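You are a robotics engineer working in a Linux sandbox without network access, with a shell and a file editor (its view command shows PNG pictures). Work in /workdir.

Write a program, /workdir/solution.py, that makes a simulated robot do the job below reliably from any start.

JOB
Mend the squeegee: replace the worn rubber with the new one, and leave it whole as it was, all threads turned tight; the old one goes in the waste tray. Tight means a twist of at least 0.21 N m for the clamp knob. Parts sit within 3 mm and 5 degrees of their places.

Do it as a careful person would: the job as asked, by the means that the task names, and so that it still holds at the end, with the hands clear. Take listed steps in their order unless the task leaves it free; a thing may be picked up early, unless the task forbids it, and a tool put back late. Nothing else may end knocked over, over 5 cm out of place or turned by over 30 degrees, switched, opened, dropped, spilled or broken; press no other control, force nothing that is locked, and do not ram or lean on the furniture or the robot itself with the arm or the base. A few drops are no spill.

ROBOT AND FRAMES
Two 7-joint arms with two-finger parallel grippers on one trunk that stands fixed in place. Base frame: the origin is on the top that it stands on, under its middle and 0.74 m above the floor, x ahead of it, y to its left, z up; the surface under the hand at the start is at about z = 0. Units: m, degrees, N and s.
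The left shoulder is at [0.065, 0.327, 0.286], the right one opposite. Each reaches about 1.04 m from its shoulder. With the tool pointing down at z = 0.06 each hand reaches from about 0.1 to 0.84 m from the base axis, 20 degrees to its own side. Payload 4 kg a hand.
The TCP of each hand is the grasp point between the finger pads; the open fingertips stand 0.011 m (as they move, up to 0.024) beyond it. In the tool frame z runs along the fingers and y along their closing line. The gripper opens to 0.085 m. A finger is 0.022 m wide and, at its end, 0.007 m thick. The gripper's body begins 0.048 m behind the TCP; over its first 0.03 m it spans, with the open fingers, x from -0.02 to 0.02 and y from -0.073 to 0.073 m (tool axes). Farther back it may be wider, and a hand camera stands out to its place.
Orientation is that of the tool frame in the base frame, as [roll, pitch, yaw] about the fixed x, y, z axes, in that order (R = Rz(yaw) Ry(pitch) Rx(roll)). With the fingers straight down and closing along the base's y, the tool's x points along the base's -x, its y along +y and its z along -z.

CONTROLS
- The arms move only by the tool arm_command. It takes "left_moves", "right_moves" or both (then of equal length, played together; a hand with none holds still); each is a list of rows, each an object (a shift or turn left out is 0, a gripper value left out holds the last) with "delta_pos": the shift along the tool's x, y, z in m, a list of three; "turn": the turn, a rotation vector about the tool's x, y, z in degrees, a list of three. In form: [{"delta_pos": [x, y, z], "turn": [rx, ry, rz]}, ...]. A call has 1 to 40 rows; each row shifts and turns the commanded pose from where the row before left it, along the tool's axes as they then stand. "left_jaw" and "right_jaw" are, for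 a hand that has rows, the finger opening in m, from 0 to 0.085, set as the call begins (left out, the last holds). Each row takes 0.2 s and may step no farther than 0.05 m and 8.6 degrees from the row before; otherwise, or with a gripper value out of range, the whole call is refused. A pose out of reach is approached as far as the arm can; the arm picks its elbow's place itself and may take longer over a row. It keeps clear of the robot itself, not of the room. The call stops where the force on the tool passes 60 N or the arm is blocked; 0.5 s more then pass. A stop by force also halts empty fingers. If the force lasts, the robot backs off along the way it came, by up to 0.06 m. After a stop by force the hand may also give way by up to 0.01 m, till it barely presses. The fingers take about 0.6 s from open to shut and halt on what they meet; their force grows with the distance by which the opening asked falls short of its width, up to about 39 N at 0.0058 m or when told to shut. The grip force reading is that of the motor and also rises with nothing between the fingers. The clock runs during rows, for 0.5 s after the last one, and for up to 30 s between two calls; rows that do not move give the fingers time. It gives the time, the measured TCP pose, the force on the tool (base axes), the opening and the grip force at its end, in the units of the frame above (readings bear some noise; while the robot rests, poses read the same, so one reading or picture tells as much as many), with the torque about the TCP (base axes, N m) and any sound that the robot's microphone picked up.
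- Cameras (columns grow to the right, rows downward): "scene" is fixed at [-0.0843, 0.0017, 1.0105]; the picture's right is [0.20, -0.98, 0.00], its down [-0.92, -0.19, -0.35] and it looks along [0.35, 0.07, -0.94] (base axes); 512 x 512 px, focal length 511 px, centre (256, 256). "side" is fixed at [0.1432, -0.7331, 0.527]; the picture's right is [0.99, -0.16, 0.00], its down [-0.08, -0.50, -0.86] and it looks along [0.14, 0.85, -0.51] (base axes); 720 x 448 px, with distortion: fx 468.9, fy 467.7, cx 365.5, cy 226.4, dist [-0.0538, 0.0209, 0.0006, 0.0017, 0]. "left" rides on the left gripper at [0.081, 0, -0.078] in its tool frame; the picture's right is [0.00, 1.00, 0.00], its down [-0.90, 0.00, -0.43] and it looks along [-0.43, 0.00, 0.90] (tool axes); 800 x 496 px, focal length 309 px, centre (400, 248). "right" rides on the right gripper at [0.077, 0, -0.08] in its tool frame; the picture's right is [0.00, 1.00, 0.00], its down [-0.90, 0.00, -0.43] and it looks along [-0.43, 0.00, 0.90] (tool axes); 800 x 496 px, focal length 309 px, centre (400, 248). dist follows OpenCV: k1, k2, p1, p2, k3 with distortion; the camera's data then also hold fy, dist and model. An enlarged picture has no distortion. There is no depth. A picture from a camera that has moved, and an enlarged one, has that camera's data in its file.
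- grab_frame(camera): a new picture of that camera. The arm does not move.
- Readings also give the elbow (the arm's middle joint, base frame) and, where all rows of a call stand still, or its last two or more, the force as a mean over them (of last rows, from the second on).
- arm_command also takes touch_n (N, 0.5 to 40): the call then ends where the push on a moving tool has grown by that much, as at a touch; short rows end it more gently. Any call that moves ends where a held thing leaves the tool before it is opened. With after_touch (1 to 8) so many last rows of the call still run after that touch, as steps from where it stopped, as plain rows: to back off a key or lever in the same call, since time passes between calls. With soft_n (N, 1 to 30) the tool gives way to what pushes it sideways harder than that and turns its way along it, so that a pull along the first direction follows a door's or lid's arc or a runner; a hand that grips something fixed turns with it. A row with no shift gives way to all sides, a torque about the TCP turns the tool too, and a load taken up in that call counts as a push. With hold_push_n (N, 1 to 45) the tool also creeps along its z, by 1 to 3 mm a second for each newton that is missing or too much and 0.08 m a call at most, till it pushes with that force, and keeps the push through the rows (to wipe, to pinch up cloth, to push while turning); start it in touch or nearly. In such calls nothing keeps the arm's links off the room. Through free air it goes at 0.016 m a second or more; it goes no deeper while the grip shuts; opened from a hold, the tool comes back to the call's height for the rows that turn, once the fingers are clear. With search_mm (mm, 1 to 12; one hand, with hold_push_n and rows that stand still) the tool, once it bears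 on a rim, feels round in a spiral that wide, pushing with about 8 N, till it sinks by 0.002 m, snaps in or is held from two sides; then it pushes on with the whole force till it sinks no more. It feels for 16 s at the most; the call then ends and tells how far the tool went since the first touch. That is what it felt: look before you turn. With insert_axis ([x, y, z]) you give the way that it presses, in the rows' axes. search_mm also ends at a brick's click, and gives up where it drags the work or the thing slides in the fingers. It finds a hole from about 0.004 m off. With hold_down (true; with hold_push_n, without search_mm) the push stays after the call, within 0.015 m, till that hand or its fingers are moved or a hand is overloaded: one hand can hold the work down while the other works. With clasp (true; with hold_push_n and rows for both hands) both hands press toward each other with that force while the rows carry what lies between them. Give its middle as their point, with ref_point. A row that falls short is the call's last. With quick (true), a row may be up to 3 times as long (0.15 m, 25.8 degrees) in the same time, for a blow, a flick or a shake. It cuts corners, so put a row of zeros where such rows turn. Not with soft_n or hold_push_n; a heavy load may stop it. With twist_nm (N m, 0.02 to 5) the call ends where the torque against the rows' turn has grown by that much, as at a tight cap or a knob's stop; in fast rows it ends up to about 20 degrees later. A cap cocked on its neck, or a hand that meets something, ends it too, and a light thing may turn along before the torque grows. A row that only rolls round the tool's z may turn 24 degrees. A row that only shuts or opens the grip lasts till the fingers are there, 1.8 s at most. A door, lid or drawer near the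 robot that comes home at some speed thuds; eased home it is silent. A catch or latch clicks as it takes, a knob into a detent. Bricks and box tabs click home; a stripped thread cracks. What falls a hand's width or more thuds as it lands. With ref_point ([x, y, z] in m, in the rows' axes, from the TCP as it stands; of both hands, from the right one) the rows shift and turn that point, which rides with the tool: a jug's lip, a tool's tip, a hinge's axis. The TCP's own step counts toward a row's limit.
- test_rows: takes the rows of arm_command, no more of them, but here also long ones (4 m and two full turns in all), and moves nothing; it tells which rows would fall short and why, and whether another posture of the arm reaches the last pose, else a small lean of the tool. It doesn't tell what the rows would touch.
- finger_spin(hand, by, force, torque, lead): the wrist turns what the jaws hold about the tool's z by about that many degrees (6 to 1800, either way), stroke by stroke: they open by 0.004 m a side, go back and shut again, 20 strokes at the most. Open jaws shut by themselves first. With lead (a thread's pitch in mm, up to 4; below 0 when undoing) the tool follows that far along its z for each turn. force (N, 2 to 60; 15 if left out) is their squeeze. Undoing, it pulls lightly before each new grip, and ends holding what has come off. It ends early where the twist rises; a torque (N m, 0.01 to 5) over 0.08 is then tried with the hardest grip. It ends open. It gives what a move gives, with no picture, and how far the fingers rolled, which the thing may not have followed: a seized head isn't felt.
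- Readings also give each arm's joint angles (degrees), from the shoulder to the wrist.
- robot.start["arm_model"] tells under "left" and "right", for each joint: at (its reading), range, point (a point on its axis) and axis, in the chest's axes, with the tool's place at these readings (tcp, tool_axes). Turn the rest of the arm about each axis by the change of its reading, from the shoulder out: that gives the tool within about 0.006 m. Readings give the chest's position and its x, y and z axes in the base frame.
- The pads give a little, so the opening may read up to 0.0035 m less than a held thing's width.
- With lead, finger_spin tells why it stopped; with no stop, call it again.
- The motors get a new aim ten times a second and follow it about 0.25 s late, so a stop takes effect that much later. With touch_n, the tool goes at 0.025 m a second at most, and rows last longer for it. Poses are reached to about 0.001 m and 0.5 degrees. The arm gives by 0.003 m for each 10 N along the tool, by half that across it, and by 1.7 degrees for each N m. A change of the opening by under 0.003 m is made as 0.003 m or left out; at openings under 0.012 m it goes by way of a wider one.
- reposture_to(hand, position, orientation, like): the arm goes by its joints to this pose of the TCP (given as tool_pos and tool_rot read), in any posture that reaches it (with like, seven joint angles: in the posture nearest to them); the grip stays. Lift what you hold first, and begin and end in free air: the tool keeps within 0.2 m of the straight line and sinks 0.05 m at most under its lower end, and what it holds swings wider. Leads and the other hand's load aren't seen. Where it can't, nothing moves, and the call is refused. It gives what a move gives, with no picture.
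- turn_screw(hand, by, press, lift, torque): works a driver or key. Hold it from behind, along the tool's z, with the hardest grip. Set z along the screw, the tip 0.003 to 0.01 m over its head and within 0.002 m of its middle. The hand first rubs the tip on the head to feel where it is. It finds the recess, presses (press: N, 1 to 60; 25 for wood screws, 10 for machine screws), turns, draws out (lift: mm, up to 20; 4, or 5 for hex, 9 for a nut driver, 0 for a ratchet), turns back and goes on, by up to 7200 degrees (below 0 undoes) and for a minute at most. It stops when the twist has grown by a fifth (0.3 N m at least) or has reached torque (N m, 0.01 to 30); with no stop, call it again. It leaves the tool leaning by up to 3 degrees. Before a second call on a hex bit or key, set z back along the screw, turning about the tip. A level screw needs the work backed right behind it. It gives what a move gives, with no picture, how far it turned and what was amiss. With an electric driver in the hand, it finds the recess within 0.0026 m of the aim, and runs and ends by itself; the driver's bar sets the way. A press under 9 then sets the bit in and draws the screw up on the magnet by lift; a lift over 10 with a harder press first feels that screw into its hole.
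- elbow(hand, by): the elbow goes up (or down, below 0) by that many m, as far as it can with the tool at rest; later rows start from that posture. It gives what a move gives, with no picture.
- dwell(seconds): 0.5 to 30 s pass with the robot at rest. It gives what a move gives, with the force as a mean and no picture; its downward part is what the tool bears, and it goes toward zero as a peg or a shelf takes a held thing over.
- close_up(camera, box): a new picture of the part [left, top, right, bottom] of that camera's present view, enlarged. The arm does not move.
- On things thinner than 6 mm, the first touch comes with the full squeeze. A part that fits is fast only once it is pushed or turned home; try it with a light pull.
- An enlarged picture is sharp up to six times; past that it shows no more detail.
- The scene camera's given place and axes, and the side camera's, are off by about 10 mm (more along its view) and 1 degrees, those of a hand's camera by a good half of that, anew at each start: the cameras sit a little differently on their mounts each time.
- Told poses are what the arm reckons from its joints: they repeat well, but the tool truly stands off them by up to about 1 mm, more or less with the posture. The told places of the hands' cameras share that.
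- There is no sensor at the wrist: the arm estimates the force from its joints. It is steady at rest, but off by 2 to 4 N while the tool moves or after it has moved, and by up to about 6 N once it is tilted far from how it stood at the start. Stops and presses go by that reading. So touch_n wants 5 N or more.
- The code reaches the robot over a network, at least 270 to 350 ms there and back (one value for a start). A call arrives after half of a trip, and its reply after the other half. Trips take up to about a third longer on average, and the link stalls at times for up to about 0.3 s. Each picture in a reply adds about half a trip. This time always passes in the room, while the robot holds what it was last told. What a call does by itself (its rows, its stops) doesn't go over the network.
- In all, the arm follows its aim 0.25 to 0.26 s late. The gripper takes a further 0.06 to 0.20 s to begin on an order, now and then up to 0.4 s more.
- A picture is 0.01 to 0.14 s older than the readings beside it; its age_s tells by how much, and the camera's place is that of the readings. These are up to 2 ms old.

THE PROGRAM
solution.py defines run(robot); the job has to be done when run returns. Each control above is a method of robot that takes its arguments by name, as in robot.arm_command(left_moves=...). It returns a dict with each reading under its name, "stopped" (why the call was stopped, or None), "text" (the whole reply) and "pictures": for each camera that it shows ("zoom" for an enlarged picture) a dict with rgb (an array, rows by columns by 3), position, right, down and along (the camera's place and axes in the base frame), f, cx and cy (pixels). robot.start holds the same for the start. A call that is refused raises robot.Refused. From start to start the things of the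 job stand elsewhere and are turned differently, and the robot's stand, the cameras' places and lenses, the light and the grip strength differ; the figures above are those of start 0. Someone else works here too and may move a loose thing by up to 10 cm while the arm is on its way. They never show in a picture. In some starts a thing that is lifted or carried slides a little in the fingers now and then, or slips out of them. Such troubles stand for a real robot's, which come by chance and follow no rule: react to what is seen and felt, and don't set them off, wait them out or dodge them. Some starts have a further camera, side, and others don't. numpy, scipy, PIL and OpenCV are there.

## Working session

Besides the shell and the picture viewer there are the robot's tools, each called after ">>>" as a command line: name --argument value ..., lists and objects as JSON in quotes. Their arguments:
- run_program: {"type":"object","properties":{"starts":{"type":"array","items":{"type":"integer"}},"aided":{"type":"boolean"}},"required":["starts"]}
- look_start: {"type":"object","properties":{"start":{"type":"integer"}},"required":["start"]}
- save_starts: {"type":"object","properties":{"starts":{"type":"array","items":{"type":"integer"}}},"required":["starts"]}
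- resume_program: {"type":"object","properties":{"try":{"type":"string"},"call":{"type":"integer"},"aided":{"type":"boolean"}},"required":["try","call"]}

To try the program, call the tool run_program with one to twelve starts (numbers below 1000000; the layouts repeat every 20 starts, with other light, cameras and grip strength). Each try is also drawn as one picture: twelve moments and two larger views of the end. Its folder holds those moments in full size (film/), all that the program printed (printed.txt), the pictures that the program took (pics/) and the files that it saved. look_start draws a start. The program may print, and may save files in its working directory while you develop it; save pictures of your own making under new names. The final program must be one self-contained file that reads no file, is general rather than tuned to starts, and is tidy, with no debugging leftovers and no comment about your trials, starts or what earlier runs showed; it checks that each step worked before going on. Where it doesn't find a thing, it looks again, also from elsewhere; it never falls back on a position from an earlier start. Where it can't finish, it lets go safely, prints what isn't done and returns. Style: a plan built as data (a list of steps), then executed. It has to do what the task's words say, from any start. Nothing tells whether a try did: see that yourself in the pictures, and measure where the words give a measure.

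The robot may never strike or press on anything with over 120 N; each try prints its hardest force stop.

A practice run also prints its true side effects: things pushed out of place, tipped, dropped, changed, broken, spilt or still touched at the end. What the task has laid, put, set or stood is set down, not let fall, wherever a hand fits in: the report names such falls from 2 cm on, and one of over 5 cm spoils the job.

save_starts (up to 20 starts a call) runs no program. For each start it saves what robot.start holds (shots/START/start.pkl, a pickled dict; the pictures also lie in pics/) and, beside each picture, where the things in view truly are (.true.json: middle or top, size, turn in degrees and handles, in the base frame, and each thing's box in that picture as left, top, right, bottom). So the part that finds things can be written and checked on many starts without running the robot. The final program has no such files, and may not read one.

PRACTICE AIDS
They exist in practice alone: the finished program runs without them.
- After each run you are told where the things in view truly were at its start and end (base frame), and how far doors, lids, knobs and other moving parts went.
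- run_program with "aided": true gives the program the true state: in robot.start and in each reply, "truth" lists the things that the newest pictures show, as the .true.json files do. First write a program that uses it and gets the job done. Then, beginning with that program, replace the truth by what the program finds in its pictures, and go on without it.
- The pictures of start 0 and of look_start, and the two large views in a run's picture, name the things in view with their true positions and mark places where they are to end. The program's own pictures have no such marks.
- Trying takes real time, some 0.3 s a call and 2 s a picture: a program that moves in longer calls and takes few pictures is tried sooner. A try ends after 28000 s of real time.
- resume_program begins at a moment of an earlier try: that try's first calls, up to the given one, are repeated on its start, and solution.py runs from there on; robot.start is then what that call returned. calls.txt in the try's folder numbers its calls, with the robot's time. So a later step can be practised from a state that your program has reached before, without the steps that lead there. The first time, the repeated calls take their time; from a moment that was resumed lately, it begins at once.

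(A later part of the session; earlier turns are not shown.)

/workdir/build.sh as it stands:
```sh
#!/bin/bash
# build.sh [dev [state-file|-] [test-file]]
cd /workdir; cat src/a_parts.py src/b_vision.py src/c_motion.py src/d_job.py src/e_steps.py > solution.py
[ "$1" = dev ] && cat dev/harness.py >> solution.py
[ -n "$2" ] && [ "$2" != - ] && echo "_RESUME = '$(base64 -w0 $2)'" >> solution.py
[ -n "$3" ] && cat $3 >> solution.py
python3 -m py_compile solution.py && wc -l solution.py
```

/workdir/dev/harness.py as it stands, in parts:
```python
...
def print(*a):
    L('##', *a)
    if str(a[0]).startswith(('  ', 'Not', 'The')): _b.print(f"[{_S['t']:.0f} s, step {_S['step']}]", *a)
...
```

>>> run_program --starts '[600,601,602,603,604,605,606,607,608,609]'

```text
start 600: the program ran to its end; ended at 970 s after 518 calls; force stops 0; side effects: none; picture: runs/040_start600/film.png
truly, at the start (base frame, m): new rubber middle [0.199, 0.39, 0.019], turned -66.0 degrees; clamp bar middle [0.314, 0.11, 0.04], turned -90.0 degrees; clamp knob middle [0.328, 0.176, 0.045], turned -90.0 degrees; clamp knob middle [0.328, 0.044, 0.045], turned -90.0 degrees; worn rubber middle [0.29, 0.11, 0.025], turned -90.0 degrees; waste top [0.233, -0.19, 0.004], turned -80.0 degrees; squeegee leaflet middle [0.567, 0.121, 0.133], turned -71.0 degrees; squeegee holder middle [0.32, 0.11, 0.032], turned -90.0 degrees; waste tray middle [0.233, -0.19, 0.015], turned -80.0 degrees; ribbed rest middle [0.199, 0.39, 0.007], turned -66.0 degrees
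truly, at the end (base frame, m): new rubber middle [0.29, 0.111, 0.025], turned -90.0 degrees; clamp bar middle [0.313, 0.11, 0.04], turned -90.0 degrees; clamp knob middle [0.328, 0.176, 0.045], turned -10.0 degrees; clamp knob middle [0.328, 0.044, 0.045], turned -7.0 degrees; worn rubber middle [0.233, -0.19, 0.009], turned -80.0 degrees; waste top [0.233, -0.191, 0.004], turned -80.0 degrees; ribbed rest middle [0.2, 0.391, 0.007], turned -67.0 degrees
1. find the squeegee
2. calibrate the hands' cameras
3. find the new rubber and the waste tray
4. take off the first knob
5. take off the second knob
6. lift off the clamp bar
7. lay the worn rubber in the waste tray
8. lay the new rubber in the holder
9. put the clamp bar back
10. put the first knob on
11. turn the first knob tight
   tight at 0.33 N m
12. put the second knob on
13. turn the second knob tight
   tight at 0.34 N m
14. take the hands clear
The squeegee is mended.

start 601: the program ran to its end; ended at 1013 s after 558 calls; force stops 0; side effects: none; picture: runs/040_start601/film.png
truly, at the start (base frame, m): new rubber middle [0.316, 0.317, 0.019], turned -113.0 degrees; clamp bar middle [0.364, 0.01, 0.04], turned -90.0 degrees; clamp knob middle [0.378, 0.076, 0.045], turned -90.0 degrees; clamp knob middle [0.378, -0.056, 0.045], turned -90.0 degrees; worn rubber middle [0.34, 0.01, 0.025], turned -90.0 degrees; waste top [0.355, -0.339, 0.004], turned -109.0 degrees; squeegee leaflet middle [0.612, -0.05, 0.133], turned -101.0 degrees; squeegee holder middle [0.37, 0.01, 0.032], turned -90.0 degrees; waste tray middle [0.355, -0.339, 0.015], turned -109.0 degrees; ribbed rest middle [0.316, 0.317, 0.007], turned -113.0 degrees
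truly, at the end (base frame, m): new rubber middle [0.34, 0.011, 0.025], turned -90.0 degrees; clamp bar middle [0.364, 0.011, 0.04], turned -90.0 degrees; clamp knob middle [0.379, 0.076, 0.045], turned -4.0 degrees; clamp knob middle [0.378, -0.055, 0.045], turned -16.0 degrees; worn rubber middle [0.355, -0.338, 0.009], turned -109.0 degrees; waste top [0.355, -0.339, 0.004], turned -109.0 degrees
1. find the squeegee
2. calibrate the hands' cameras
3. find the new rubber and the waste tray
4. take off the first knob
5. take off the second knob
6. lift off the clamp bar
7. lay the worn rubber in the waste tray
8. lay the new rubber in the holder
9. put the clamp bar back
   the fingers have no proper hold on the clamp bar
   the clamp bar does not lie as expected
10. put the first knob on
11. turn the first knob tight
   tight at 0.33 N m
12. put the second knob on
13. turn the second knob tight
   tight at 0.33 N m
14. take the hands clear
The squeegee is mended.

start 602: the program ran to its end; ended at 907 s after 501 calls; force stops 0; side effects: none; picture: runs/040_start602/film.png
truly, at the start (base frame, m): new rubber middle [0.231, 0.309, 0.019], turned -112.0 degrees; clamp bar middle [0.314, 0.06, 0.04], turned -90.0 degrees; clamp knob middle [0.328, 0.126, 0.045], turned -90.0 degrees; clamp knob middle [0.328, -0.006, 0.045], turned -90.0 degrees; worn rubber middle [0.29, 0.06, 0.025], turned -90.0 degrees; waste top [0.391, -0.296, 0.004], turned -85.0 degrees; squeegee leaflet middle [0.543, 0.152, 0.133], turned -91.0 degrees; squeegee holder middle [0.32, 0.06, 0.032], turned -90.0 degrees; waste tray middle [0.391, -0.296, 0.015], turned -85.0 degrees; ribbed rest middle [0.231, 0.309, 0.007], turned -112.0 degrees
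truly, at the end (base frame, m): new rubber middle [0.29, 0.06, 0.025], turned -90.0 degrees; clamp bar middle [0.314, 0.059, 0.04], turned -90.0 degrees; clamp knob middle [0.328, 0.125, 0.045], turned -2.0 degrees; clamp knob middle [0.328, -0.007, 0.045], turned 0.0 degrees; worn rubber middle [0.391, -0.294, 0.009], turned -85.0 degrees; waste top [0.391, -0.296, 0.004], turned -85.0 degrees
1. find the squeegee
2. calibrate the hands' cameras
3. find the new rubber and the waste tray
4. take off the first knob
5. take off the second knob
6. lift off the clamp bar
7. lay the worn rubber in the waste tray
8. lay the new rubber in the holder
9. put the clamp bar back
10. put the first knob on
11. turn the first knob tight
   tight at 0.34 N m
12. put the second knob on
13. turn the second knob tight
   tight at 0.32 N m
14. take the hands clear
The squeegee is mended.

start 603: the program ran to its end; ended at 966 s after 519 calls; force stops 0; side effects: none; picture: runs/040_start603/film.png
truly, at the start (base frame, m): new rubber middle [0.308, 0.434, 0.019], turned -79.0 degrees; clamp bar middle [0.364, 0.11, 0.04], turned -90.0 degrees; clamp knob middle [0.378, 0.176, 0.045], turned -90.0 degrees; clamp knob middle [0.378, 0.044, 0.045], turned -90.0 degrees; worn rubber middle [0.34, 0.11, 0.025], turned -90.0 degrees; waste top [0.249, -0.219, 0.004], turned -96.0 degrees; squeegee leaflet middle [0.576, 0.003, 0.133], turned -91.0 degrees; ribbed rest middle [0.308, 0.434, 0.007], turned -79.0 degrees; squeegee holder middle [0.37, 0.11, 0.032], turned -90.0 degrees; waste tray middle [0.249, -0.219, 0.015], turned -96.0 degrees
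truly, at the end (base frame, m): new rubber middle [0.34, 0.11, 0.025], turned -91.0 degrees; clamp bar middle [0.364, 0.11, 0.04], turned -91.0 degrees; clamp knob middle [0.379, 0.176, 0.045], turned -8.0 degrees; clamp knob middle [0.378, 0.044, 0.045], turned -7.0 degrees; worn rubber middle [0.249, -0.221, 0.009], turned -97.0 degrees; waste top [0.249, -0.22, 0.004], turned -96.0 degrees; ribbed rest middle [0.308, 0.435, 0.007], turned -79.0 degrees
1. find the squeegee
2. calibrate the hands' cameras
3. find the new rubber and the waste tray
4. take off the first knob
5. take off the second knob
6. lift off the clamp bar
7. lay the worn rubber in the waste tray
8. lay the new rubber in the holder
9. put the clamp bar back
10. put the first knob on
11. turn the first knob tight
   tight at 0.32 N m
12. put the second knob on
13. turn the second knob tight
   tight at 0.34 N m
14. take the hands clear
The squeegee is mended.

start 604: the program ran to its end; ended at 977 s after 518 calls; force stops 0; side effects: none; picture: runs/040_start604/film.png
truly, at the start (base frame, m): new rubber middle [0.392, 0.301, 0.019], turned -54.0 degrees; clamp bar middle [0.364, -0.04, 0.04], turned -90.0 degrees; clamp knob middle [0.378, 0.026, 0.045], turned -90.0 degrees; clamp knob middle [0.378, -0.106, 0.045], turned -90.0 degrees; worn rubber middle [0.34, -0.04, 0.025], turned -90.0 degrees; waste top [0.286, -0.376, 0.004], turned -58.0 degrees; squeegee leaflet middle [0.582, -0.104, 0.133], turned -99.0 degrees; squeegee holder middle [0.37, -0.04, 0.032], turned -90.0 degrees; ribbed rest middle [0.392, 0.301, 0.007], turned -54.0 degrees; waste tray middle [0.286, -0.376, 0.015], turned -58.0 degrees
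truly, at the end (base frame, m): new rubber middle [0.339, -0.04, 0.025], turned -90.0 degrees; clamp bar middle [0.363, -0.04, 0.04], turned -90.0 degrees; clamp knob middle [0.378, 0.025, 0.045], turned -13.0 degrees; clamp knob middle [0.378, -0.107, 0.045], turned -15.0 degrees; worn rubber middle [0.287, -0.376, 0.009], turned -58.0 degrees; waste top [0.286, -0.376, 0.004], turned -58.0 degrees
1. find the squeegee
2. calibrate the hands' cameras
3. find the new rubber and the waste tray
4. take off the first knob
5. take off the second knob
6. lift off the clamp bar
7. lay the worn rubber in the waste tray
8. lay the new rubber in the holder
9. put the clamp bar back
10. put the first knob on
11. turn the first knob tight
   tight at 0.32 N m
12. put the second knob on
13. turn the second knob tight
   tight at 0.33 N m
14. take the hands clear
The squeegee is mended.

start 605: the program ran to its end; ended at 1005 s after 539 calls; force stops 0; side effects: none; picture: runs/040_start605/film.png
truly, at the start (base frame, m): new rubber middle [0.333, 0.325, 0.019], turned -112.0 degrees; clamp bar middle [0.364, 0.01, 0.04], turned -90.0 degrees; clamp knob middle [0.378, 0.076, 0.045], turned -90.0 degrees; clamp knob middle [0.378, -0.056, 0.045], turned -90.0 degrees; worn rubber middle [0.34, 0.01, 0.025], turned -90.0 degrees; waste top [0.275, -0.326, 0.004], turned -109.0 degrees; ribbed rest middle [0.333, 0.325, 0.007], turned -112.0 degrees; squeegee holder middle [0.37, 0.01, 0.032], turned -90.0 degrees; squeegee leaflet middle [0.658, 0.008, 0.133], turned -109.0 degrees; waste tray middle [0.275, -0.326, 0.015], turned -109.0 degrees
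truly, at the end (base frame, m): new rubber middle [0.34, 0.01, 0.025], turned -90.0 degrees; clamp bar middle [0.363, 0.009, 0.04], turned -91.0 degrees; clamp knob middle [0.379, 0.075, 0.045], turned -7.0 degrees; clamp knob middle [0.378, -0.057, 0.045], turned -2.0 degrees; worn rubber middle [0.274, -0.327, 0.009], turned -109.0 degrees; waste top [0.274, -0.327, 0.004], turned -109.0 degrees
1. find the squeegee
2. calibrate the hands' cameras
3. find the new rubber and the waste tray
4. take off the first knob
5. take off the second knob
6. lift off the clamp bar
7. lay the worn rubber in the waste tray
8. lay the new rubber in the holder
9. put the clamp bar back
10. put the first knob on
11. turn the first knob tight
   tight at 0.32 N m
12. put the second knob on
13. turn the second knob tight
   tight at 0.32 N m
14. take the hands clear
The squeegee is mended.

start 606: the program ran to its end; ended at 974 s after 517 calls; force stops 0; side effects: none; picture: runs/040_start606/film.png
truly, at the start (base frame, m): new rubber middle [0.287, 0.347, 0.019], turned -119.0 degrees; clamp bar middle [0.364, 0.06, 0.04], turned -90.0 degrees; clamp knob middle [0.378, 0.126, 0.045], turned -90.0 degrees; clamp knob middle [0.378, -0.006, 0.045], turned -90.0 degrees; worn rubber middle [0.34, 0.06, 0.025], turned -90.0 degrees; waste top [0.288, -0.287, 0.004], turned -117.0 degrees; ribbed rest middle [0.287, 0.347, 0.007], turned -119.0 degrees; waste tray middle [0.288, -0.287, 0.015], turned -117.0 degrees; squeegee leaflet middle [0.666, 0.08, 0.133], turned -76.0 degrees; squeegee holder middle [0.37, 0.06, 0.032], turned -90.0 degrees
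truly, at the end (base frame, m): new rubber middle [0.34, 0.06, 0.025], turned -90.0 degrees; clamp bar middle [0.364, 0.06, 0.04], turned -91.0 degrees; clamp knob middle [0.378, 0.125, 0.045], turned -8.0 degrees; clamp knob middle [0.378, -0.007, 0.045], turned -9.0 degrees; worn rubber middle [0.288, -0.288, 0.009], turned -117.0 degrees; waste top [0.288, -0.287, 0.004], turned -117.0 degrees
1. find the squeegee
2. calibrate the hands' cameras
3. find the new rubber and the waste tray
4. take off the first knob
5. take off the second knob
6. lift off the clamp bar
7. lay the worn rubber in the waste tray
8. lay the new rubber in the holder
9. put the clamp bar back
10. put the first knob on
11. turn the first knob tight
   tight at 0.35 N m
12. put the second knob on
13. turn the second knob tight
   tight at 0.33 N m
14. take the hands clear
The squeegee is mended.

start 607: the program ran to its end; ended at 918 s after 467 calls; force stops 0; side effects: none; picture: runs/040_start607/film.png
truly, at the start (base frame, m): new rubber middle [0.357, -0.089, 0.019], turned 10.0 degrees; clamp bar middle [0.59, 0.014, 0.04], turned 0.0 degrees; clamp knob middle [0.524, 0.028, 0.045], turned 0.0 degrees; clamp knob middle [0.656, 0.028, 0.045], turned 0.0 degrees; worn rubber middle [0.59, -0.01, 0.025], turned 0.0 degrees; waste top [0.864, -0.089, 0.004], turned -23.0 degrees; squeegee leaflet middle [0.516, 0.273, 0.133], turned -11.0 degrees; ribbed rest middle [0.357, -0.089, 0.007], turned 10.0 degrees; squeegee holder middle [0.59, 0.02, 0.032], turned 0.0 degrees
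truly, at the end (base frame, m): new rubber middle [0.59, -0.01, 0.025], turned 0.0 degrees; clamp bar middle [0.591, 0.014, 0.04], turned 0.0 degrees; clamp knob middle [0.525, 0.028, 0.045], turned 84.0 degrees; clamp knob middle [0.657, 0.028, 0.045], turned 82.0 degrees; worn rubber middle [0.865, -0.089, 0.009], turned -23.0 degrees; waste top [0.864, -0.089, 0.004], turned -23.0 degrees; squeegee leaflet middle [0.516, 0.273, 0.133], turned -11.0 degrees
1. find the squeegee
2. calibrate the hands' cameras
3. find the new rubber and the waste tray
4. take off the first knob
5. take off the second knob
6. lift off the clamp bar
7. lay the worn rubber in the waste tray
8. lay the new rubber in the holder
9. put the clamp bar back
10. put the first knob on
11. turn the first knob tight
   tight at 0.32 N m
12. put the second knob on
13. turn the second knob tight
   tight at 0.32 N m
14. take the hands clear
The squeegee is mended.

start 608: the program ran to its end; ended at 997 s after 511 calls; force stops 0; side effects: none; picture: runs/040_start608/film.png
truly, at the start (base frame, m): new rubber middle [0.31, 0.363, 0.019], turned -115.0 degrees; clamp bar middle [0.364, 0.06, 0.04], turned -90.0 degrees; clamp knob middle [0.378, 0.126, 0.045], turned -90.0 degrees; clamp knob middle [0.378, -0.006, 0.045], turned -90.0 degrees; worn rubber middle [0.34, 0.06, 0.025], turned -90.0 degrees; waste top [0.315, -0.24, 0.004], turned -71.0 degrees; squeegee leaflet middle [0.563, -0.02, 0.133], turned -94.0 degrees; squeegee holder middle [0.37, 0.06, 0.032], turned -90.0 degrees; ribbed rest middle [0.31, 0.363, 0.007], turned -115.0 degrees; waste tray middle [0.315, -0.24, 0.015], turned -71.0 degrees
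truly, at the end (base frame, m): new rubber middle [0.34, 0.06, 0.025], turned -90.0 degrees; clamp bar middle [0.364, 0.06, 0.04], turned -90.0 degrees; clamp knob middle [0.378, 0.125, 0.045], turned -12.0 degrees; clamp knob middle [0.378, -0.007, 0.045], turned -6.0 degrees; worn rubber middle [0.316, -0.241, 0.009], turned -71.0 degrees; waste top [0.315, -0.24, 0.004], turned -71.0 degrees
1. find the squeegee
2. calibrate the hands' cameras
3. find the new rubber and the waste tray
4. take off the first knob
5. take off the second knob
6. lift off the clamp bar
7. lay the worn rubber in the waste tray
8. lay the new rubber in the holder
9. put the clamp bar back
10. put the first knob on
11. turn the first knob tight
   tight at 0.35 N m
12. put the second knob on
13. turn the second knob tight
   tight at 0.32 N m
14. take the hands clear
The squeegee is mended.

start 609: the program ran to its end; ended at 998 s after 527 calls; force stops 0; side effects: none; picture: runs/040_start609/film.png
truly, at the start (base frame, m): new rubber middle [0.277, 0.278, 0.019], turned -105.0 degrees; clamp bar middle [0.364, 0.01, 0.04], turned -90.0 degrees; clamp knob middle [0.378, 0.076, 0.045], turned -90.0 degrees; clamp knob middle [0.378, -0.056, 0.045], turned -90.0 degrees; worn rubber middle [0.34, 0.01, 0.025], turned -90.0 degrees; waste top [0.258, -0.279, 0.004], turned -79.0 degrees; squeegee leaflet middle [0.573, 0.073, 0.133], turned -97.0 degrees; ribbed rest middle [0.277, 0.278, 0.007], turned -105.0 degrees; squeegee holder middle [0.37, 0.01, 0.032], turned -90.0 degrees; waste tray middle [0.258, -0.279, 0.015], turned -79.0 degrees; carton middle [0.72, -0.45, 0.04], turned -85.0 degrees
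truly, at the end (base frame, m): new rubber middle [0.34, 0.01, 0.025], turned -90.0 degrees; clamp bar middle [0.364, 0.009, 0.04], turned -90.0 degrees; clamp knob middle [0.378, 0.076, 0.045], turned -22.0 degrees; clamp knob middle [0.378, -0.056, 0.045], turned 0.0 degrees; worn rubber middle [0.259, -0.279, 0.009], turned -80.0 degrees; waste top [0.258, -0.279, 0.004], turned -79.0 degrees
1. find the squeegee
2. calibrate the hands' cameras
3. find the new rubber and the waste tray
4. take off the first knob
5. take off the second knob
6. lift off the clamp bar
7. lay the worn rubber in the waste tray
8. lay the new rubber in the holder
9. put the clamp bar back
10. put the first knob on
   the first knob does not lie as expected
11. turn the first knob tight
   tight at 0.34 N m
12. put the second knob on
13. turn the second knob tight
   tight at 0.33 N m
14. take the hands clear
The squeegee is mended.
```

```bash
cd /workdir && cmp solution.py dev/clean_v4.py && echo same; ls -d runs/04*
```

```text
same
runs/040_start600
runs/040_start601
runs/040_start602
runs/040_start603
runs/040_start604
runs/040_start605
runs/040_start606
runs/040_start607
runs/040_start608
runs/040_start609
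```

>>> run_program --starts '[610,611,612,613,614,615,616,617,618,619]'

```text
start 610: the program ran to its end; ended at 1002 s after 521 calls; force stops 0; side effects: none; picture: runs/041_start610/film.png
truly, at the start (base frame, m): new rubber middle [0.304, 0.29, 0.019], turned -82.0 degrees; clamp bar middle [0.314, 0.01, 0.04], turned -90.0 degrees; clamp knob middle [0.328, 0.076, 0.045], turned -90.0 degrees; clamp knob middle [0.328, -0.056, 0.045], turned -90.0 degrees; worn rubber middle [0.29, 0.01, 0.025], turned -90.0 degrees; waste top [0.207, -0.304, 0.004], turned -91.0 degrees; squeegee leaflet middle [0.619, -0.056, 0.133], turned -90.0 degrees; squeegee holder middle [0.32, 0.01, 0.032], turned -90.0 degrees; waste tray middle [0.207, -0.304, 0.015], turned -91.0 degrees; ribbed rest middle [0.304, 0.29, 0.007], turned -82.0 degrees; carton middle [0.67, -0.45, 0.04], turned -85.0 degrees
truly, at the end (base frame, m): new rubber middle [0.29, 0.01, 0.025], turned -90.0 degrees; clamp bar middle [0.314, 0.009, 0.04], turned -90.0 degrees; clamp knob middle [0.328, 0.075, 0.045], turned 6.0 degrees; clamp knob middle [0.328, -0.057, 0.045], turned -7.0 degrees; worn rubber middle [0.207, -0.304, 0.009], turned -91.0 degrees; waste top [0.208, -0.305, 0.004], turned -91.0 degrees
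1. find the squeegee
2. calibrate the hands' cameras
3. find the new rubber and the waste tray
4. take off the first knob
5. take off the second knob
6. lift off the clamp bar
7. lay the worn rubber in the waste tray
8. lay the new rubber in the holder
9. put the clamp bar back
10. put the first knob on
11. turn the first knob tight
   tight at 0.33 N m
12. put the second knob on
13. turn the second knob tight
   tight at 0.32 N m
14. take the hands clear
The squeegee is mended.

start 611: the program ran to its end; ended at 987 s after 535 calls; force stops 0; side effects: none; picture: runs/041_start611/film.png
truly, at the start (base frame, m): new rubber middle [0.248, 0.231, 0.019], turned -99.0 degrees; clamp bar middle [0.364, -0.09, 0.04], turned -90.0 degrees; clamp knob middle [0.378, -0.024, 0.045], turned -90.0 degrees; clamp knob middle [0.378, -0.156, 0.045], turned -90.0 degrees; worn rubber middle [0.34, -0.09, 0.025], turned -90.0 degrees; waste top [0.455, -0.414, 0.004], turned -78.0 degrees; squeegee leaflet middle [0.594, -0.009, 0.133], turned -106.0 degrees; waste tray middle [0.455, -0.414, 0.015], turned -78.0 degrees; squeegee holder middle [0.37, -0.09, 0.032], turned -90.0 degrees
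truly, at the end (base frame, m): new rubber middle [0.34, -0.09, 0.025], turned -90.0 degrees; clamp bar middle [0.364, -0.09, 0.04], turned -90.0 degrees; clamp knob middle [0.379, -0.025, 0.045], turned -16.0 degrees; clamp knob middle [0.378, -0.157, 0.045], turned -17.0 degrees; worn rubber middle [0.457, -0.414, 0.009], turned -78.0 degrees; waste top [0.455, -0.414, 0.004], turned -78.0 degrees
1. find the squeegee
2. calibrate the hands' cameras
3. find the new rubber and the waste tray
4. take off the first knob
5. take off the second knob
6. lift off the clamp bar
7. lay the worn rubber in the waste tray
8. lay the new rubber in the holder
9. put the clamp bar back
10. put the first knob on
11. turn the first knob tight
   tight at 0.32 N m
12. put the second knob on
13. turn the second knob tight
   tight at 0.32 N m
14. take the hands clear
The squeegee is mended.

start 612: the program ran to its end; ended at 968 s after 518 calls; force stops 0; side effects: none; picture: runs/041_start612/film.png
truly, at the start (base frame, m): new rubber middle [0.393, 0.247, 0.019], turned -127.0 degrees; clamp bar middle [0.364, -0.09, 0.04], turned -90.0 degrees; clamp knob middle [0.378, -0.024, 0.045], turned -90.0 degrees; clamp knob middle [0.378, -0.156, 0.045], turned -90.0 degrees; worn rubber middle [0.34, -0.09, 0.025], turned -90.0 degrees; waste top [0.298, -0.415, 0.004], turned -87.0 degrees; squeegee leaflet middle [0.635, -0.05, 0.133], turned -97.0 degrees; waste tray middle [0.298, -0.415, 0.015], turned -87.0 degrees; squeegee holder middle [0.37, -0.09, 0.032], turned -90.0 degrees; ribbed rest middle [0.393, 0.247, 0.007], turned -127.0 degrees; carton middle [0.72, -0.55, 0.04], turned -85.0 degrees
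truly, at the end (base frame, m): new rubber middle [0.34, -0.09, 0.025], turned -90.0 degrees; clamp bar middle [0.364, -0.089, 0.04], turned -90.0 degrees; clamp knob middle [0.378, -0.024, 0.045], turned -8.0 degrees; clamp knob middle [0.378, -0.156, 0.045], turned -24.0 degrees; worn rubber middle [0.298, -0.417, 0.009], turned -87.0 degrees; waste top [0.298, -0.415, 0.004], turned -87.0 degrees; waste tray middle [0.298, -0.415, 0.015], turned -87.0 degrees
1. find the squeegee
2. calibrate the hands' cameras
3. find the new rubber and the waste tray
4. take off the first knob
5. take off the second knob
6. lift off the clamp bar
7. lay the worn rubber in the waste tray
8. lay the new rubber in the holder
9. put the clamp bar back
   what the hand held has slipped out
10. put the first knob on
11. turn the first knob tight
   tight at 0.34 N m
12. put the second knob on
13. turn the second knob tight
   tight at 0.32 N m
14. take the hands clear
The squeegee is mended.

start 613: the program ran to its end; ended at 1166 s after 613 calls; force stops 0; side effects: none; picture: runs/041_start613/film.png
truly, at the start (base frame, m): new rubber middle [0.148, 0.202, 0.019], turned -96.0 degrees; clamp bar middle [0.264, -0.04, 0.04], turned -90.0 degrees; clamp knob middle [0.278, 0.026, 0.045], turned -90.0 degrees; clamp knob middle [0.278, -0.106, 0.045], turned -90.0 degrees; worn rubber middle [0.24, -0.04, 0.025], turned -90.0 degrees; waste top [0.267, -0.357, 0.004], turned -101.0 degrees; squeegee leaflet middle [0.513, 0.058, 0.133], turned -88.0 degrees; carton middle [0.62, -0.5, 0.04], turned -85.0 degrees; squeegee holder middle [0.27, -0.04, 0.032], turned -90.0 degrees; waste tray middle [0.267, -0.357, 0.015], turned -101.0 degrees;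 ribbed rest middle [0.148, 0.202, 0.007], turned -96.0 degrees
truly, at the end (base frame, m): new rubber middle [0.239, -0.04, 0.025], turned -90.0 degrees; clamp bar middle [0.264, -0.04, 0.04], turned -91.0 degrees; clamp knob middle [0.279, 0.025, 0.045], turned -21.0 degrees; clamp knob middle [0.278, -0.107, 0.045], turned -10.0 degrees; worn rubber middle [0.267, -0.358, 0.009], turned -101.0 degrees; waste top [0.267, -0.358, 0.004], turned -101.0 degrees
1. find the squeegee
2. calibrate the hands' cameras
3. find the new rubber and the waste tray
4. take off the first knob
5. take off the second knob
6. lift off the clamp bar
7. lay the worn rubber in the waste tray
8. lay the new rubber in the holder
9. put the clamp bar back
   the fingers have no proper hold on the clamp bar
   the clamp bar does not lie as expected
   what the hand held has slipped out
10. put the first knob on
11. turn the first knob tight
   tight at 0.32 N m
12. put the second knob on
13. turn the second knob tight
   tight at 0.32 N m
14. take the hands clear
The squeegee is mended.

start 614: the program ran to its end; ended at 1041 s after 529 calls; force stops 0; side effects: none; picture: runs/041_start614/film.png
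truly, at the start (base frame, m): new rubber middle [0.262, 0.215, 0.019], turned -80.0 degrees; clamp bar middle [0.214, -0.04, 0.04], turned -90.0 degrees; clamp knob middle [0.228, 0.026, 0.045], turned -90.0 degrees; clamp knob middle [0.228, -0.106, 0.045], turned -90.0 degrees; worn rubber middle [0.19, -0.04, 0.025], turned -90.0 degrees; waste top [0.244, -0.355, 0.004], turned -89.0 degrees; carton middle [0.57, -0.5, 0.04], turned -85.0 degrees; squeegee leaflet middle [0.454, -0.063, 0.133], turned -91.0 degrees; squeegee holder middle [0.22, -0.04, 0.032], turned -90.0 degrees; ribbed rest middle [0.262, 0.215, 0.007], turned -80.0 degrees; waste tray middle [0.244, -0.355, 0.015], turned -89.0 degrees
truly, at the end (base frame, m): new rubber middle [0.19, -0.04, 0.025], turned -90.0 degrees; clamp bar middle [0.214, -0.039, 0.04], turned -91.0 degrees; clamp knob middle [0.228, 0.026, 0.045], turned 19.0 degrees; clamp knob middle [0.228, -0.106, 0.045], turned -8.0 degrees; worn rubber middle [0.244, -0.356, 0.009], turned -89.0 degrees; waste top [0.244, -0.356, 0.004], turned -89.0 degrees
1. find the squeegee
2. calibrate the hands' cameras
3. find the new rubber and the waste tray
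4. take off the first knob
5. take off the second knob
6. lift off the clamp bar
7. lay the worn rubber in the waste tray
8. lay the new rubber in the holder
9. put the clamp bar back
10. put the first knob on
11. turn the first knob tight
   tight at 0.34 N m
12. put the second knob on
13. turn the second knob tight
   tight at 0.32 N m
14. take the hands clear
The squeegee is mended.

start 615: the program ran to its end; ended at 1033 s after 592 calls; force stops 0; side effects: none; picture: runs/041_start615/film.png
truly, at the start (base frame, m): new rubber middle [0.219, 0.254, 0.019], turned -70.0 degrees; clamp bar middle [0.314, -0.04, 0.04], turned -90.0 degrees; clamp knob middle [0.328, 0.026, 0.045], turned -90.0 degrees; clamp knob middle [0.328, -0.106, 0.045], turned -90.0 degrees; worn rubber middle [0.29, -0.04, 0.025], turned -90.0 degrees; waste top [0.379, -0.399, 0.004], turned -57.0 degrees; squeegee leaflet middle [0.59, 0.049, 0.133], turned -99.0 degrees; waste tray middle [0.379, -0.399, 0.015], turned -57.0 degrees; squeegee holder middle [0.32, -0.04, 0.032], turned -90.0 degrees; carton middle [0.67, -0.5, 0.04], turned -85.0 degrees
truly, at the end (base frame, m): new rubber middle [0.29, -0.04, 0.025], turned -90.0 degrees; clamp bar middle [0.313, -0.04, 0.04], turned -90.0 degrees; clamp knob middle [0.328, 0.025, 0.045], turned -16.0 degrees; clamp knob middle [0.328, -0.107, 0.045], turned -13.0 degrees; worn rubber middle [0.379, -0.398, 0.009], turned -57.0 degrees; waste top [0.379, -0.399, 0.004], turned -57.0 degrees
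1. find the squeegee
2. calibrate the hands' cameras
3. find the new rubber and the waste tray
4. take off the first knob
5. take off the second knob
6. lift off the clamp bar
7. lay the worn rubber in the waste tray
8. lay the new rubber in the holder
9. put the clamp bar back
   the clamp bar does not lie as expected
10. put the first knob on
11. turn the first knob tight
   tight at 0.33 N m
12. put the second knob on
13. turn the second knob tight
   tight at 0.33 N m
14. take the hands clear
The squeegee is mended.

start 616: the program ran to its end; ended at 1065 s after 571 calls; force stops 0; side effects: none; picture: runs/041_start616/film.png
truly, at the start (base frame, m): new rubber middle [0.183, 0.34, 0.019], turned -92.0 degrees; clamp bar middle [0.264, 0.06, 0.04], turned -90.0 degrees; clamp knob middle [0.278, 0.126, 0.045], turned -90.0 degrees; clamp knob middle [0.278, -0.006, 0.045], turned -90.0 degrees; worn rubber middle [0.24, 0.06, 0.025], turned -90.0 degrees; waste top [0.317, -0.245, 0.004], turned -122.0 degrees; squeegee leaflet middle [0.576, -0.048, 0.133], turned -89.0 degrees; squeegee holder middle [0.27, 0.06, 0.032], turned -90.0 degrees; waste tray middle [0.317, -0.245, 0.015], turned -122.0 degrees; ribbed rest middle [0.183, 0.34, 0.007], turned -92.0 degrees; carton middle [0.62, -0.4, 0.04], turned -85.0 degrees
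truly, at the end (base frame, m): new rubber middle [0.24, 0.06, 0.025], turned -90.0 degrees; clamp bar middle [0.264, 0.059, 0.04], turned -90.0 degrees; clamp knob middle [0.279, 0.125, 0.045], turned 7.0 degrees; clamp knob middle [0.278, -0.007, 0.045], turned -20.0 degrees; worn rubber middle [0.318, -0.245, 0.009], turned -122.0 degrees; waste top [0.317, -0.245, 0.004], turned -122.0 degrees
1. find the squeegee
2. calibrate the hands' cameras
3. find the new rubber and the waste tray
4. take off the first knob
5. take off the second knob
6. lift off the clamp bar
7. lay the worn rubber in the waste tray
8. lay the new rubber in the holder
   what the hand held has slipped out
9. put the clamp bar back
10. put the first knob on
11. turn the first knob tight
   tight at 0.32 N m
12. put the second knob on
13. turn the second knob tight
   tight at 0.32 N m
14. take the hands clear
The squeegee is mended.

start 617: the program ran to its end; ended at 975 s after 533 calls; force stops 0; side effects: none; picture: runs/041_start617/film.png
truly, at the start (base frame, m): new rubber middle [0.281, 0.285, 0.019], turned -77.0 degrees; clamp bar middle [0.314, -0.04, 0.04], turned -90.0 degrees; clamp knob middle [0.328, 0.026, 0.045], turned -90.0 degrees; clamp knob middle [0.328, -0.106, 0.045], turned -90.0 degrees; worn rubber middle [0.29, -0.04, 0.025], turned -90.0 degrees; waste top [0.242, -0.38, 0.004], turned -84.0 degrees; squeegee leaflet middle [0.554, -0.073, 0.133], turned -89.0 degrees; squeegee holder middle [0.32, -0.04, 0.032], turned -90.0 degrees; ribbed rest middle [0.281, 0.285, 0.007], turned -77.0 degrees; waste tray middle [0.242, -0.38, 0.015], turned -84.0 degrees; carton middle [0.67, -0.5, 0.04], turned -85.0 degrees
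truly, at the end (base frame, m): new rubber middle [0.29, -0.04, 0.025], turned -90.0 degrees; clamp bar middle [0.313, -0.041, 0.04], turned -90.0 degrees; clamp knob middle [0.328, 0.026, 0.045], turned -17.0 degrees; clamp knob middle [0.328, -0.106, 0.045], turned -11.0 degrees; worn rubber middle [0.242, -0.381, 0.009], turned -84.0 degrees; waste top [0.242, -0.381, 0.004], turned -84.0 degrees
1. find the squeegee
2. calibrate the hands' cameras
3. find the new rubber and the waste tray
4. take off the first knob
5. take off the second knob
6. lift off the clamp bar
7. lay the worn rubber in the waste tray
8. lay the new rubber in the holder
9. put the clamp bar back
10. put the first knob on
11. turn the first knob tight
   tight at 0.33 N m
12. put the second knob on
13. turn the second knob tight
   tight at 0.31 N m
14. take the hands clear
The squeegee is mended.

start 618: the program ran to its end; ended at 969 s after 536 calls; force stops 0; side effects: none; picture: runs/041_start618/film.png
truly, at the start (base frame, m): new rubber middle [0.277, 0.335, 0.019], turned -86.0 degrees; clamp bar middle [0.314, 0.01, 0.04], turned -90.0 degrees; clamp knob middle [0.328, 0.076, 0.045], turned -90.0 degrees; clamp knob middle [0.328, -0.056, 0.045], turned -90.0 degrees; worn rubber middle [0.29, 0.01, 0.025], turned -90.0 degrees; waste top [0.447, -0.318, 0.004], turned -58.0 degrees; squeegee leaflet middle [0.501, 0.131, 0.133], turned -84.0 degrees; squeegee holder middle [0.32, 0.01, 0.032], turned -90.0 degrees; waste tray middle [0.447, -0.318, 0.015], turned -58.0 degrees; ribbed rest middle [0.277, 0.335, 0.007], turned -86.0 degrees
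truly, at the end (base frame, m): new rubber middle [0.29, 0.01, 0.025], turned -90.0 degrees; clamp bar middle [0.314, 0.01, 0.04], turned -90.0 degrees; clamp knob middle [0.328, 0.076, 0.045], turned -7.0 degrees; clamp knob middle [0.328, -0.056, 0.045], turned -15.0 degrees; worn rubber middle [0.447, -0.318, 0.009], turned -59.0 degrees; waste top [0.447, -0.318, 0.004], turned -58.0 degrees
1. find the squeegee
2. calibrate the hands' cameras
3. find the new rubber and the waste tray
4. take off the first knob
5. take off the second knob
6. lift off the clamp bar
7. lay the worn rubber in the waste tray
8. lay the new rubber in the holder
9. put the clamp bar back
10. put the first knob on
11. turn the first knob tight
   tight at 0.32 N m
12. put the second knob on
13. turn the second knob tight
   tight at 0.33 N m
14. take the hands clear
The squeegee is mended.

start 619: the program ran to its end; ended at 932 s after 512 calls; force stops 0; side effects: none; picture: runs/041_start619/film.png
truly, at the start (base frame, m): new rubber middle [0.333, 0.227, 0.019], turned -119.0 degrees; clamp bar middle [0.364, -0.04, 0.04], turned -90.0 degrees; clamp knob middle [0.378, 0.026, 0.045], turned -90.0 degrees; clamp knob middle [0.378, -0.106, 0.045], turned -90.0 degrees; worn rubber middle [0.34, -0.04, 0.025], turned -90.0 degrees; waste top [0.251, -0.304, 0.004], turned -71.0 degrees; squeegee leaflet middle [0.649, -0.004, 0.133], turned -75.0 degrees; squeegee holder middle [0.37, -0.04, 0.032], turned -90.0 degrees; ribbed rest middle [0.333, 0.227, 0.007], turned -119.0 degrees; waste tray middle [0.251, -0.304, 0.015], turned -71.0 degrees; carton middle [0.72, -0.5, 0.04], turned -85.0 degrees
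truly, at the end (base frame, m): new rubber middle [0.34, -0.04, 0.025], turned -90.0 degrees; clamp bar middle [0.364, -0.039, 0.04], turned -90.0 degrees; clamp knob middle [0.378, 0.026, 0.045], turned -9.0 degrees; clamp knob middle [0.378, -0.106, 0.045], turned -1.0 degrees; worn rubber middle [0.253, -0.305, 0.009], turned -71.0 degrees; waste top [0.251, -0.304, 0.004], turned -71.0 degrees
1. find the squeegee
2. calibrate the hands' cameras
3. find the new rubber and the waste tray
4. take off the first knob
5. take off the second knob
6. lift off the clamp bar
7. lay the worn rubber in the waste tray
8. lay the new rubber in the holder
9. put the clamp bar back
10. put the first knob on
11. turn the first knob tight
   tight at 0.33 N m
12. put the second knob on
13. turn the second knob tight
   tight at 0.32 N m
14. take the hands clear
The squeegee is mended.
```

```bash
cd /workdir && python3 - <<'E'
from PIL import Image, ImageDraw
import glob, itertools
ds=sorted(glob.glob('runs/04[01]_start6*'))
W=Image.new('RGB',(5*380,4*380))
for i,d in enumerate(ds):
    im=Image.open(d+'/film.png').convert('RGB').crop((120,600,520,1000)).resize((380,380),Image.LANCZOS)
    im=Image.open(sorted(glob.glob(d+'/film/*.png'))[-1]).convert('RGB')
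    w,h=im.size; im=im.crop(((w-h)//2,0,(w+h)//2,h)).resize((380,380),Image.LANCZOS)
    ImageDraw.Draw(im).text((4,4),d[-3:],fill=(255,255,0))
    W.paste(im,(380*(i%5),380*(i//5)))
W.save('/tmp/ends041.png')
L=[l.split() for l in open('runs/041_start614/calls.txt')]
gs=[g for k,g in ((k,list(g)) for k,g in itertools.groupby(L,key=lambda l:l[3])) if k=='arm_command' and len(g)>30]
print([(g[0][0],g[-1][0],len(g)) for g in gs])
print([' '.join(l[:2]) for l in gs[2][-8:]])
E
ls runs/041_start614/pics | grep png | tail -22 | tr '\n' ' '
```

```text
[('80', '118', 39), ('137', '175', 39), ('350', '422', 73), ('450', '522', 73)]
['415 839.4', '416 840.4', '417 841.5', '418 842.5', '419 843.5', '420 844.6', '421 845.9', '422 847.5']
312_right.png 321_right.png 336_zoom.png 339_zoom.png 344_left.png 349_left.png 353_left.png 359_left.png 373_zoom.png 377_zoom.png 382_zoom.png 387_zoom.png 394_zoom.png 397_zoom.png 475_zoom.png 480_zoom.png 484_zoom.png 489_zoom.png 493_zoom.png 498_zoom.png 501_zoom.png 579_zoom.png 
```

View /tmp/ends041.png

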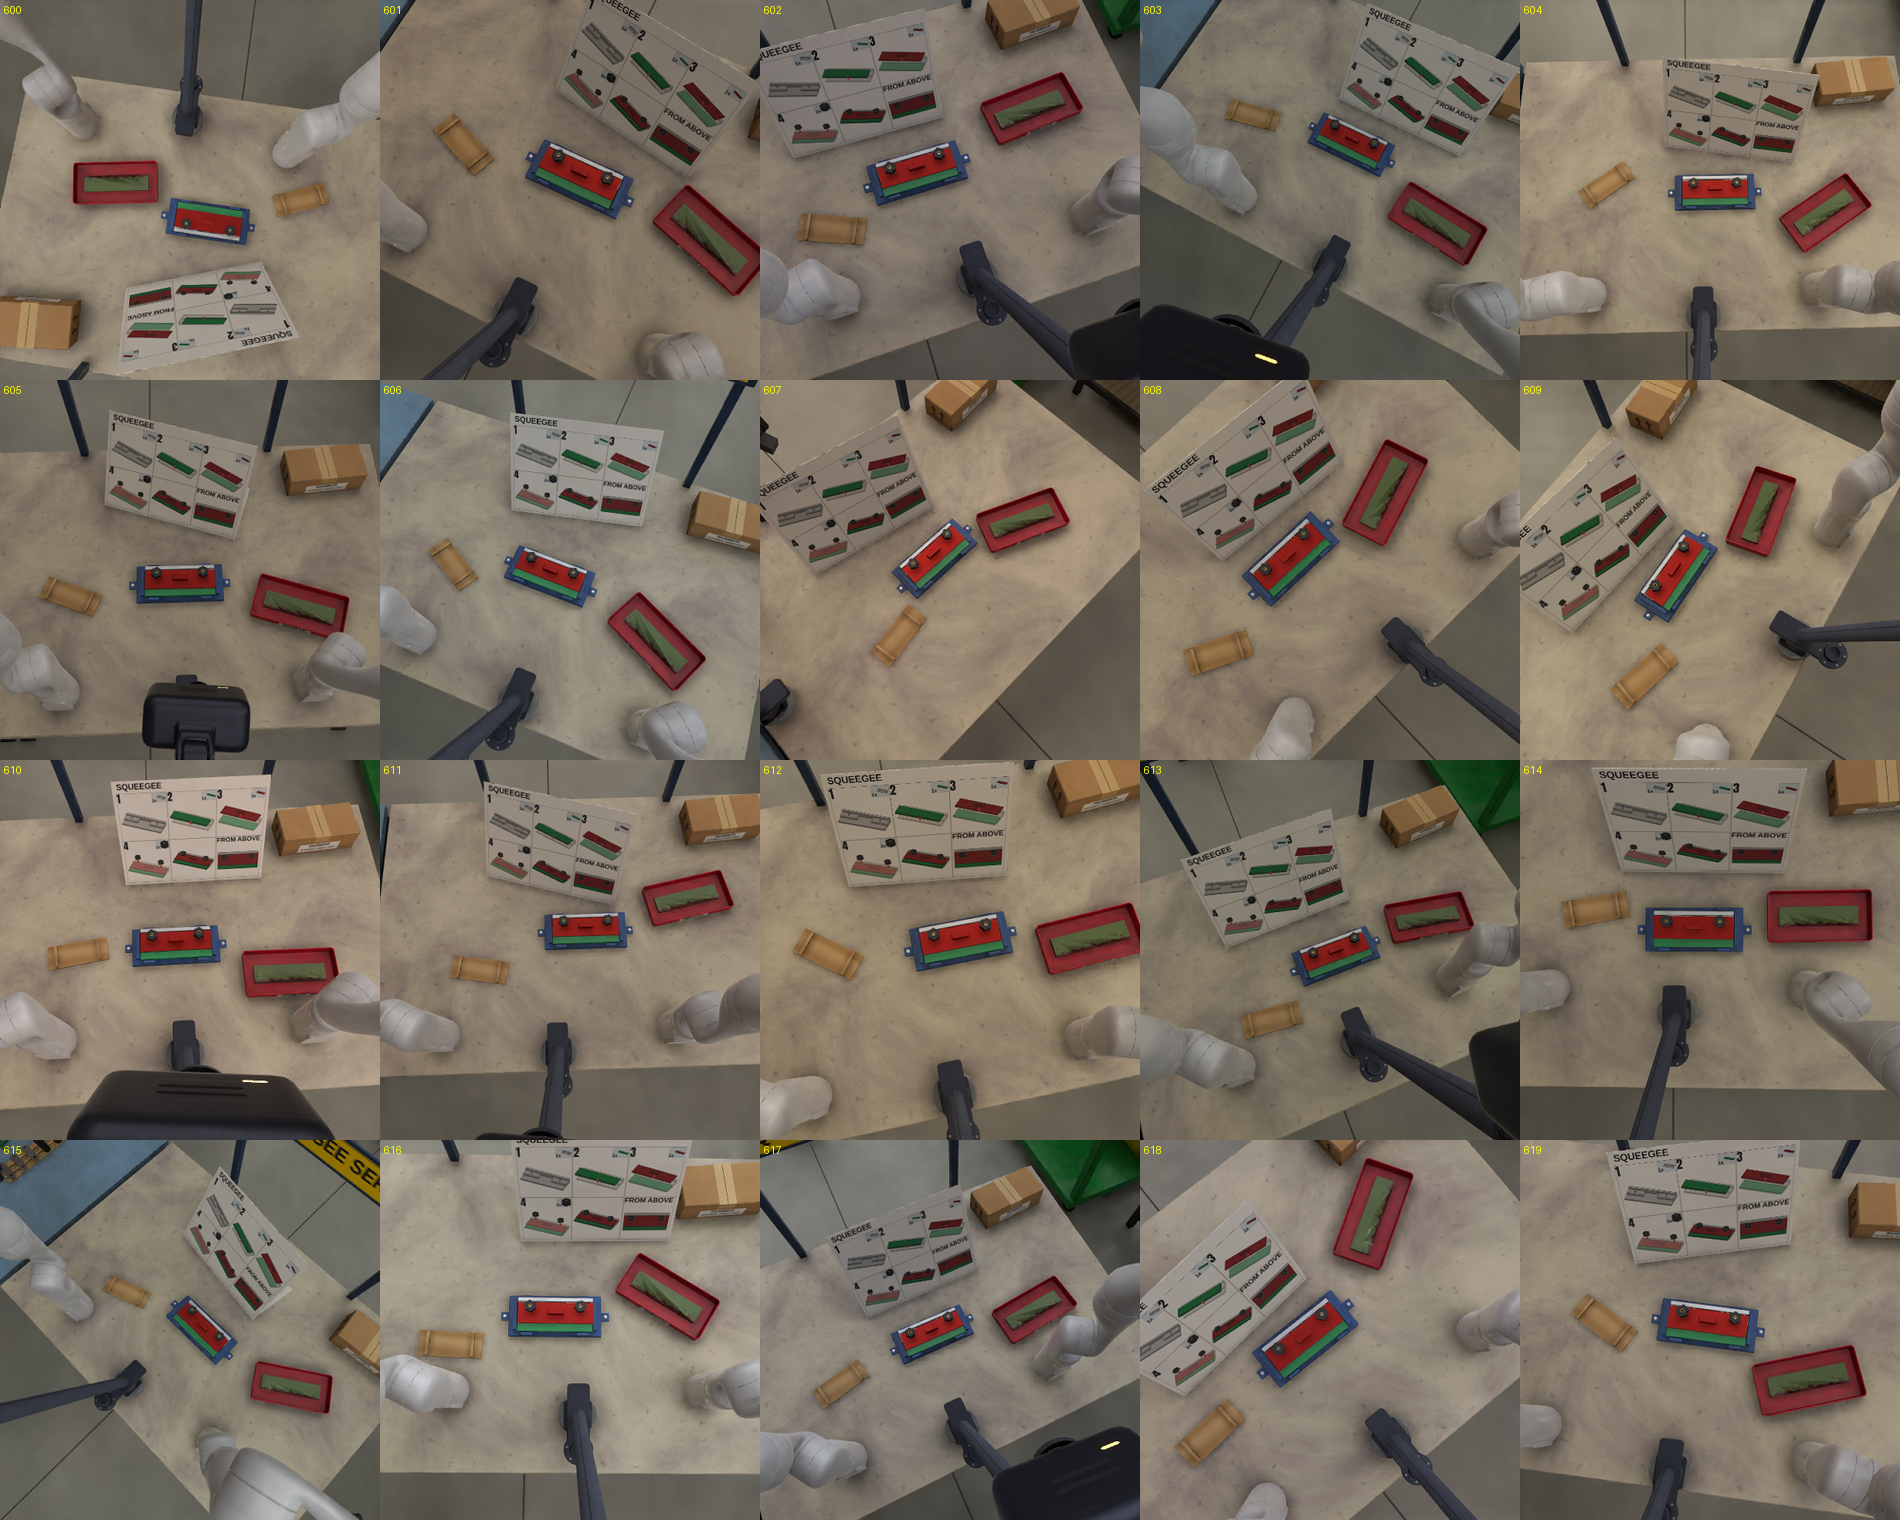

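```bash
cd /workdir && cat > solution.py <<'E'
import numpy as np
def run(robot):
    s = robot.start
    h = min(('left', 'right'), key=lambda h: s[h + '_tool_pos'][2])
    def knob(r):
        ks = [t for t in r.get('truth') or [] if t['name'] == 'clamp knob']
        return min(ks, key=lambda t: t['centre'][2])['yaw'] if ks and 0 else [t['yaw'] for t in ks]
    def turn(a, **k):
        return robot.arm_command(**{h + '_moves': [{'delta_pos': [0.0, 0.0, 0.0], 'turn': [0.0, 0.0, a]}]}, **k)
    print(h, 'at stop', s[h + '_ft_torque'][2], s[h + '_grip_width'], knob(s))
    held = []
    for _ in range(10):
        r = turn(1.0); held.append(r[h + '_ft_torque'][2]); print('held', held[-1], knob(r))
    turn(0.0, **{h + '_jaw': 0.046})
    turn(-16.0)
    idle = [turn(1.0)[h + '_ft_torque'][2] for _ in range(20)]
    print('idle', idle)
    print('held mean', np.mean(held), 'line', np.polyfit(np.arange(1, 11), held, 1), 'idle mean', np.mean(idle[3:]), 'sd', np.std(idle[3:]))
E
cp solution.py dev/probe_614.py
```

```text
(no output)
```

>>> resume_program --try "041_start614" --call 420 --aided true

```text
start 614: the program ran to its end; ended at 879 s after 32 calls; force stops 0; side effects: none; picture: runs/042_start614/film.png
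truly, at the start (base frame, m): new rubber middle [0.262, 0.215, 0.019], turned -80.0 degrees; clamp bar middle [0.214, -0.04, 0.04], turned -90.0 degrees; clamp knob middle [0.228, 0.026, 0.045], turned -90.0 degrees; clamp knob middle [0.228, -0.106, 0.045], turned -90.0 degrees; worn rubber middle [0.19, -0.04, 0.025], turned -90.0 degrees; waste top [0.244, -0.355, 0.004], turned -89.0 degrees; carton middle [0.57, -0.5, 0.04], turned -85.0 degrees; squeegee leaflet middle [0.454, -0.063, 0.133], turned -91.0 degrees; squeegee holder middle [0.22, -0.04, 0.032], turned -90.0 degrees; ribbed rest middle [0.262, 0.215, 0.007], turned -80.0 degrees; waste tray middle [0.244, -0.355, 0.015], turned -89.0 degrees
truly, at the end (base frame, m): new rubber middle [0.189, -0.039, 0.025], turned -90.0 degrees; clamp bar middle [0.213, -0.039, 0.04], turned -91.0 degrees; clamp knob middle [0.228, 0.027, 0.045], turned 11.0 degrees; clamp knob middle [0.162, 0.181, 0.011], turned 34.0 degrees; worn rubber middle [0.244, -0.356, 0.009], turned -89.0 degrees; waste top [0.244, -0.356, 0.004], turned -89.0 degrees; squeegee holder middle [0.22, -0.039, 0.032], turned -90.0 degrees; ribbed rest middle [0.262, 0.216, 0.007], turned -80.0 degrees; squeegee leaflet middle [0.454, -0.063, 0.133], turned -91.0 degrees; waste tray middle [0.244, -0.356, 0.015], turned -89.0 degrees
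right at stop 0.54 0.0308 [19.0, 34.0]
held 0.23 [18.0, 34.0]
held 0.27 [17.0, 34.0]
held 0.32 [16.0, 34.0]
held 0.39 [16.0, 34.0]
held 0.5 [15.0, 34.0]
held 0.56 [14.0, 34.0]
held 0.5 [13.0, 34.0]
held 0.51 [12.0, 34.0]
held 0.57 [11.0, 34.0]
held 0.59 [11.0, 34.0]
idle [-0.06, 0.0, -0.03, 0.04, -0.23, -0.11, -0.19, -0.12, -0.13, -0.17, -0.27, -0.16, -0.05, 0.05, -0.05, -0.03, -0.03, -0.08, 0.04, 0.06]
held mean 0.44400000000000006 line [0.04048485 0.22133333] idle mean -0.08411764705882352 sd 0.0976222505693675
```

```bash
cd /workdir && ./build.sh && cmp solution.py dev/clean_v4.py && cmp solution.py runs/041_start619/solution.py && echo "clean file restored"
```

```text
1596 solution.py
clean file restored
```

```bash
cd /workdir && for d in runs/040_start6* runs/041_start6*; do cmp solution.py $d/solution.py; done; python3 -m py_compile solution.py && echo "identical, compiles"; grep -c "HARNESS\|_TEST\|truth\|open(" solution.py; grep -h "^   " runs/04[01]_start6*/printed.txt | sort | uniq -c
```

```text
identical, compiles
0
      3    the clamp bar does not lie as expected
      2    the fingers have no proper hold on the clamp bar
      1    the first knob does not lie as expected
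      1    tight at 0.31 N m
     19    tight at 0.32 N m
     12    tight at 0.33 N m
      6    tight at 0.34 N m
      2    tight at 0.35 N m
      3    what the hand held has slipped out
```

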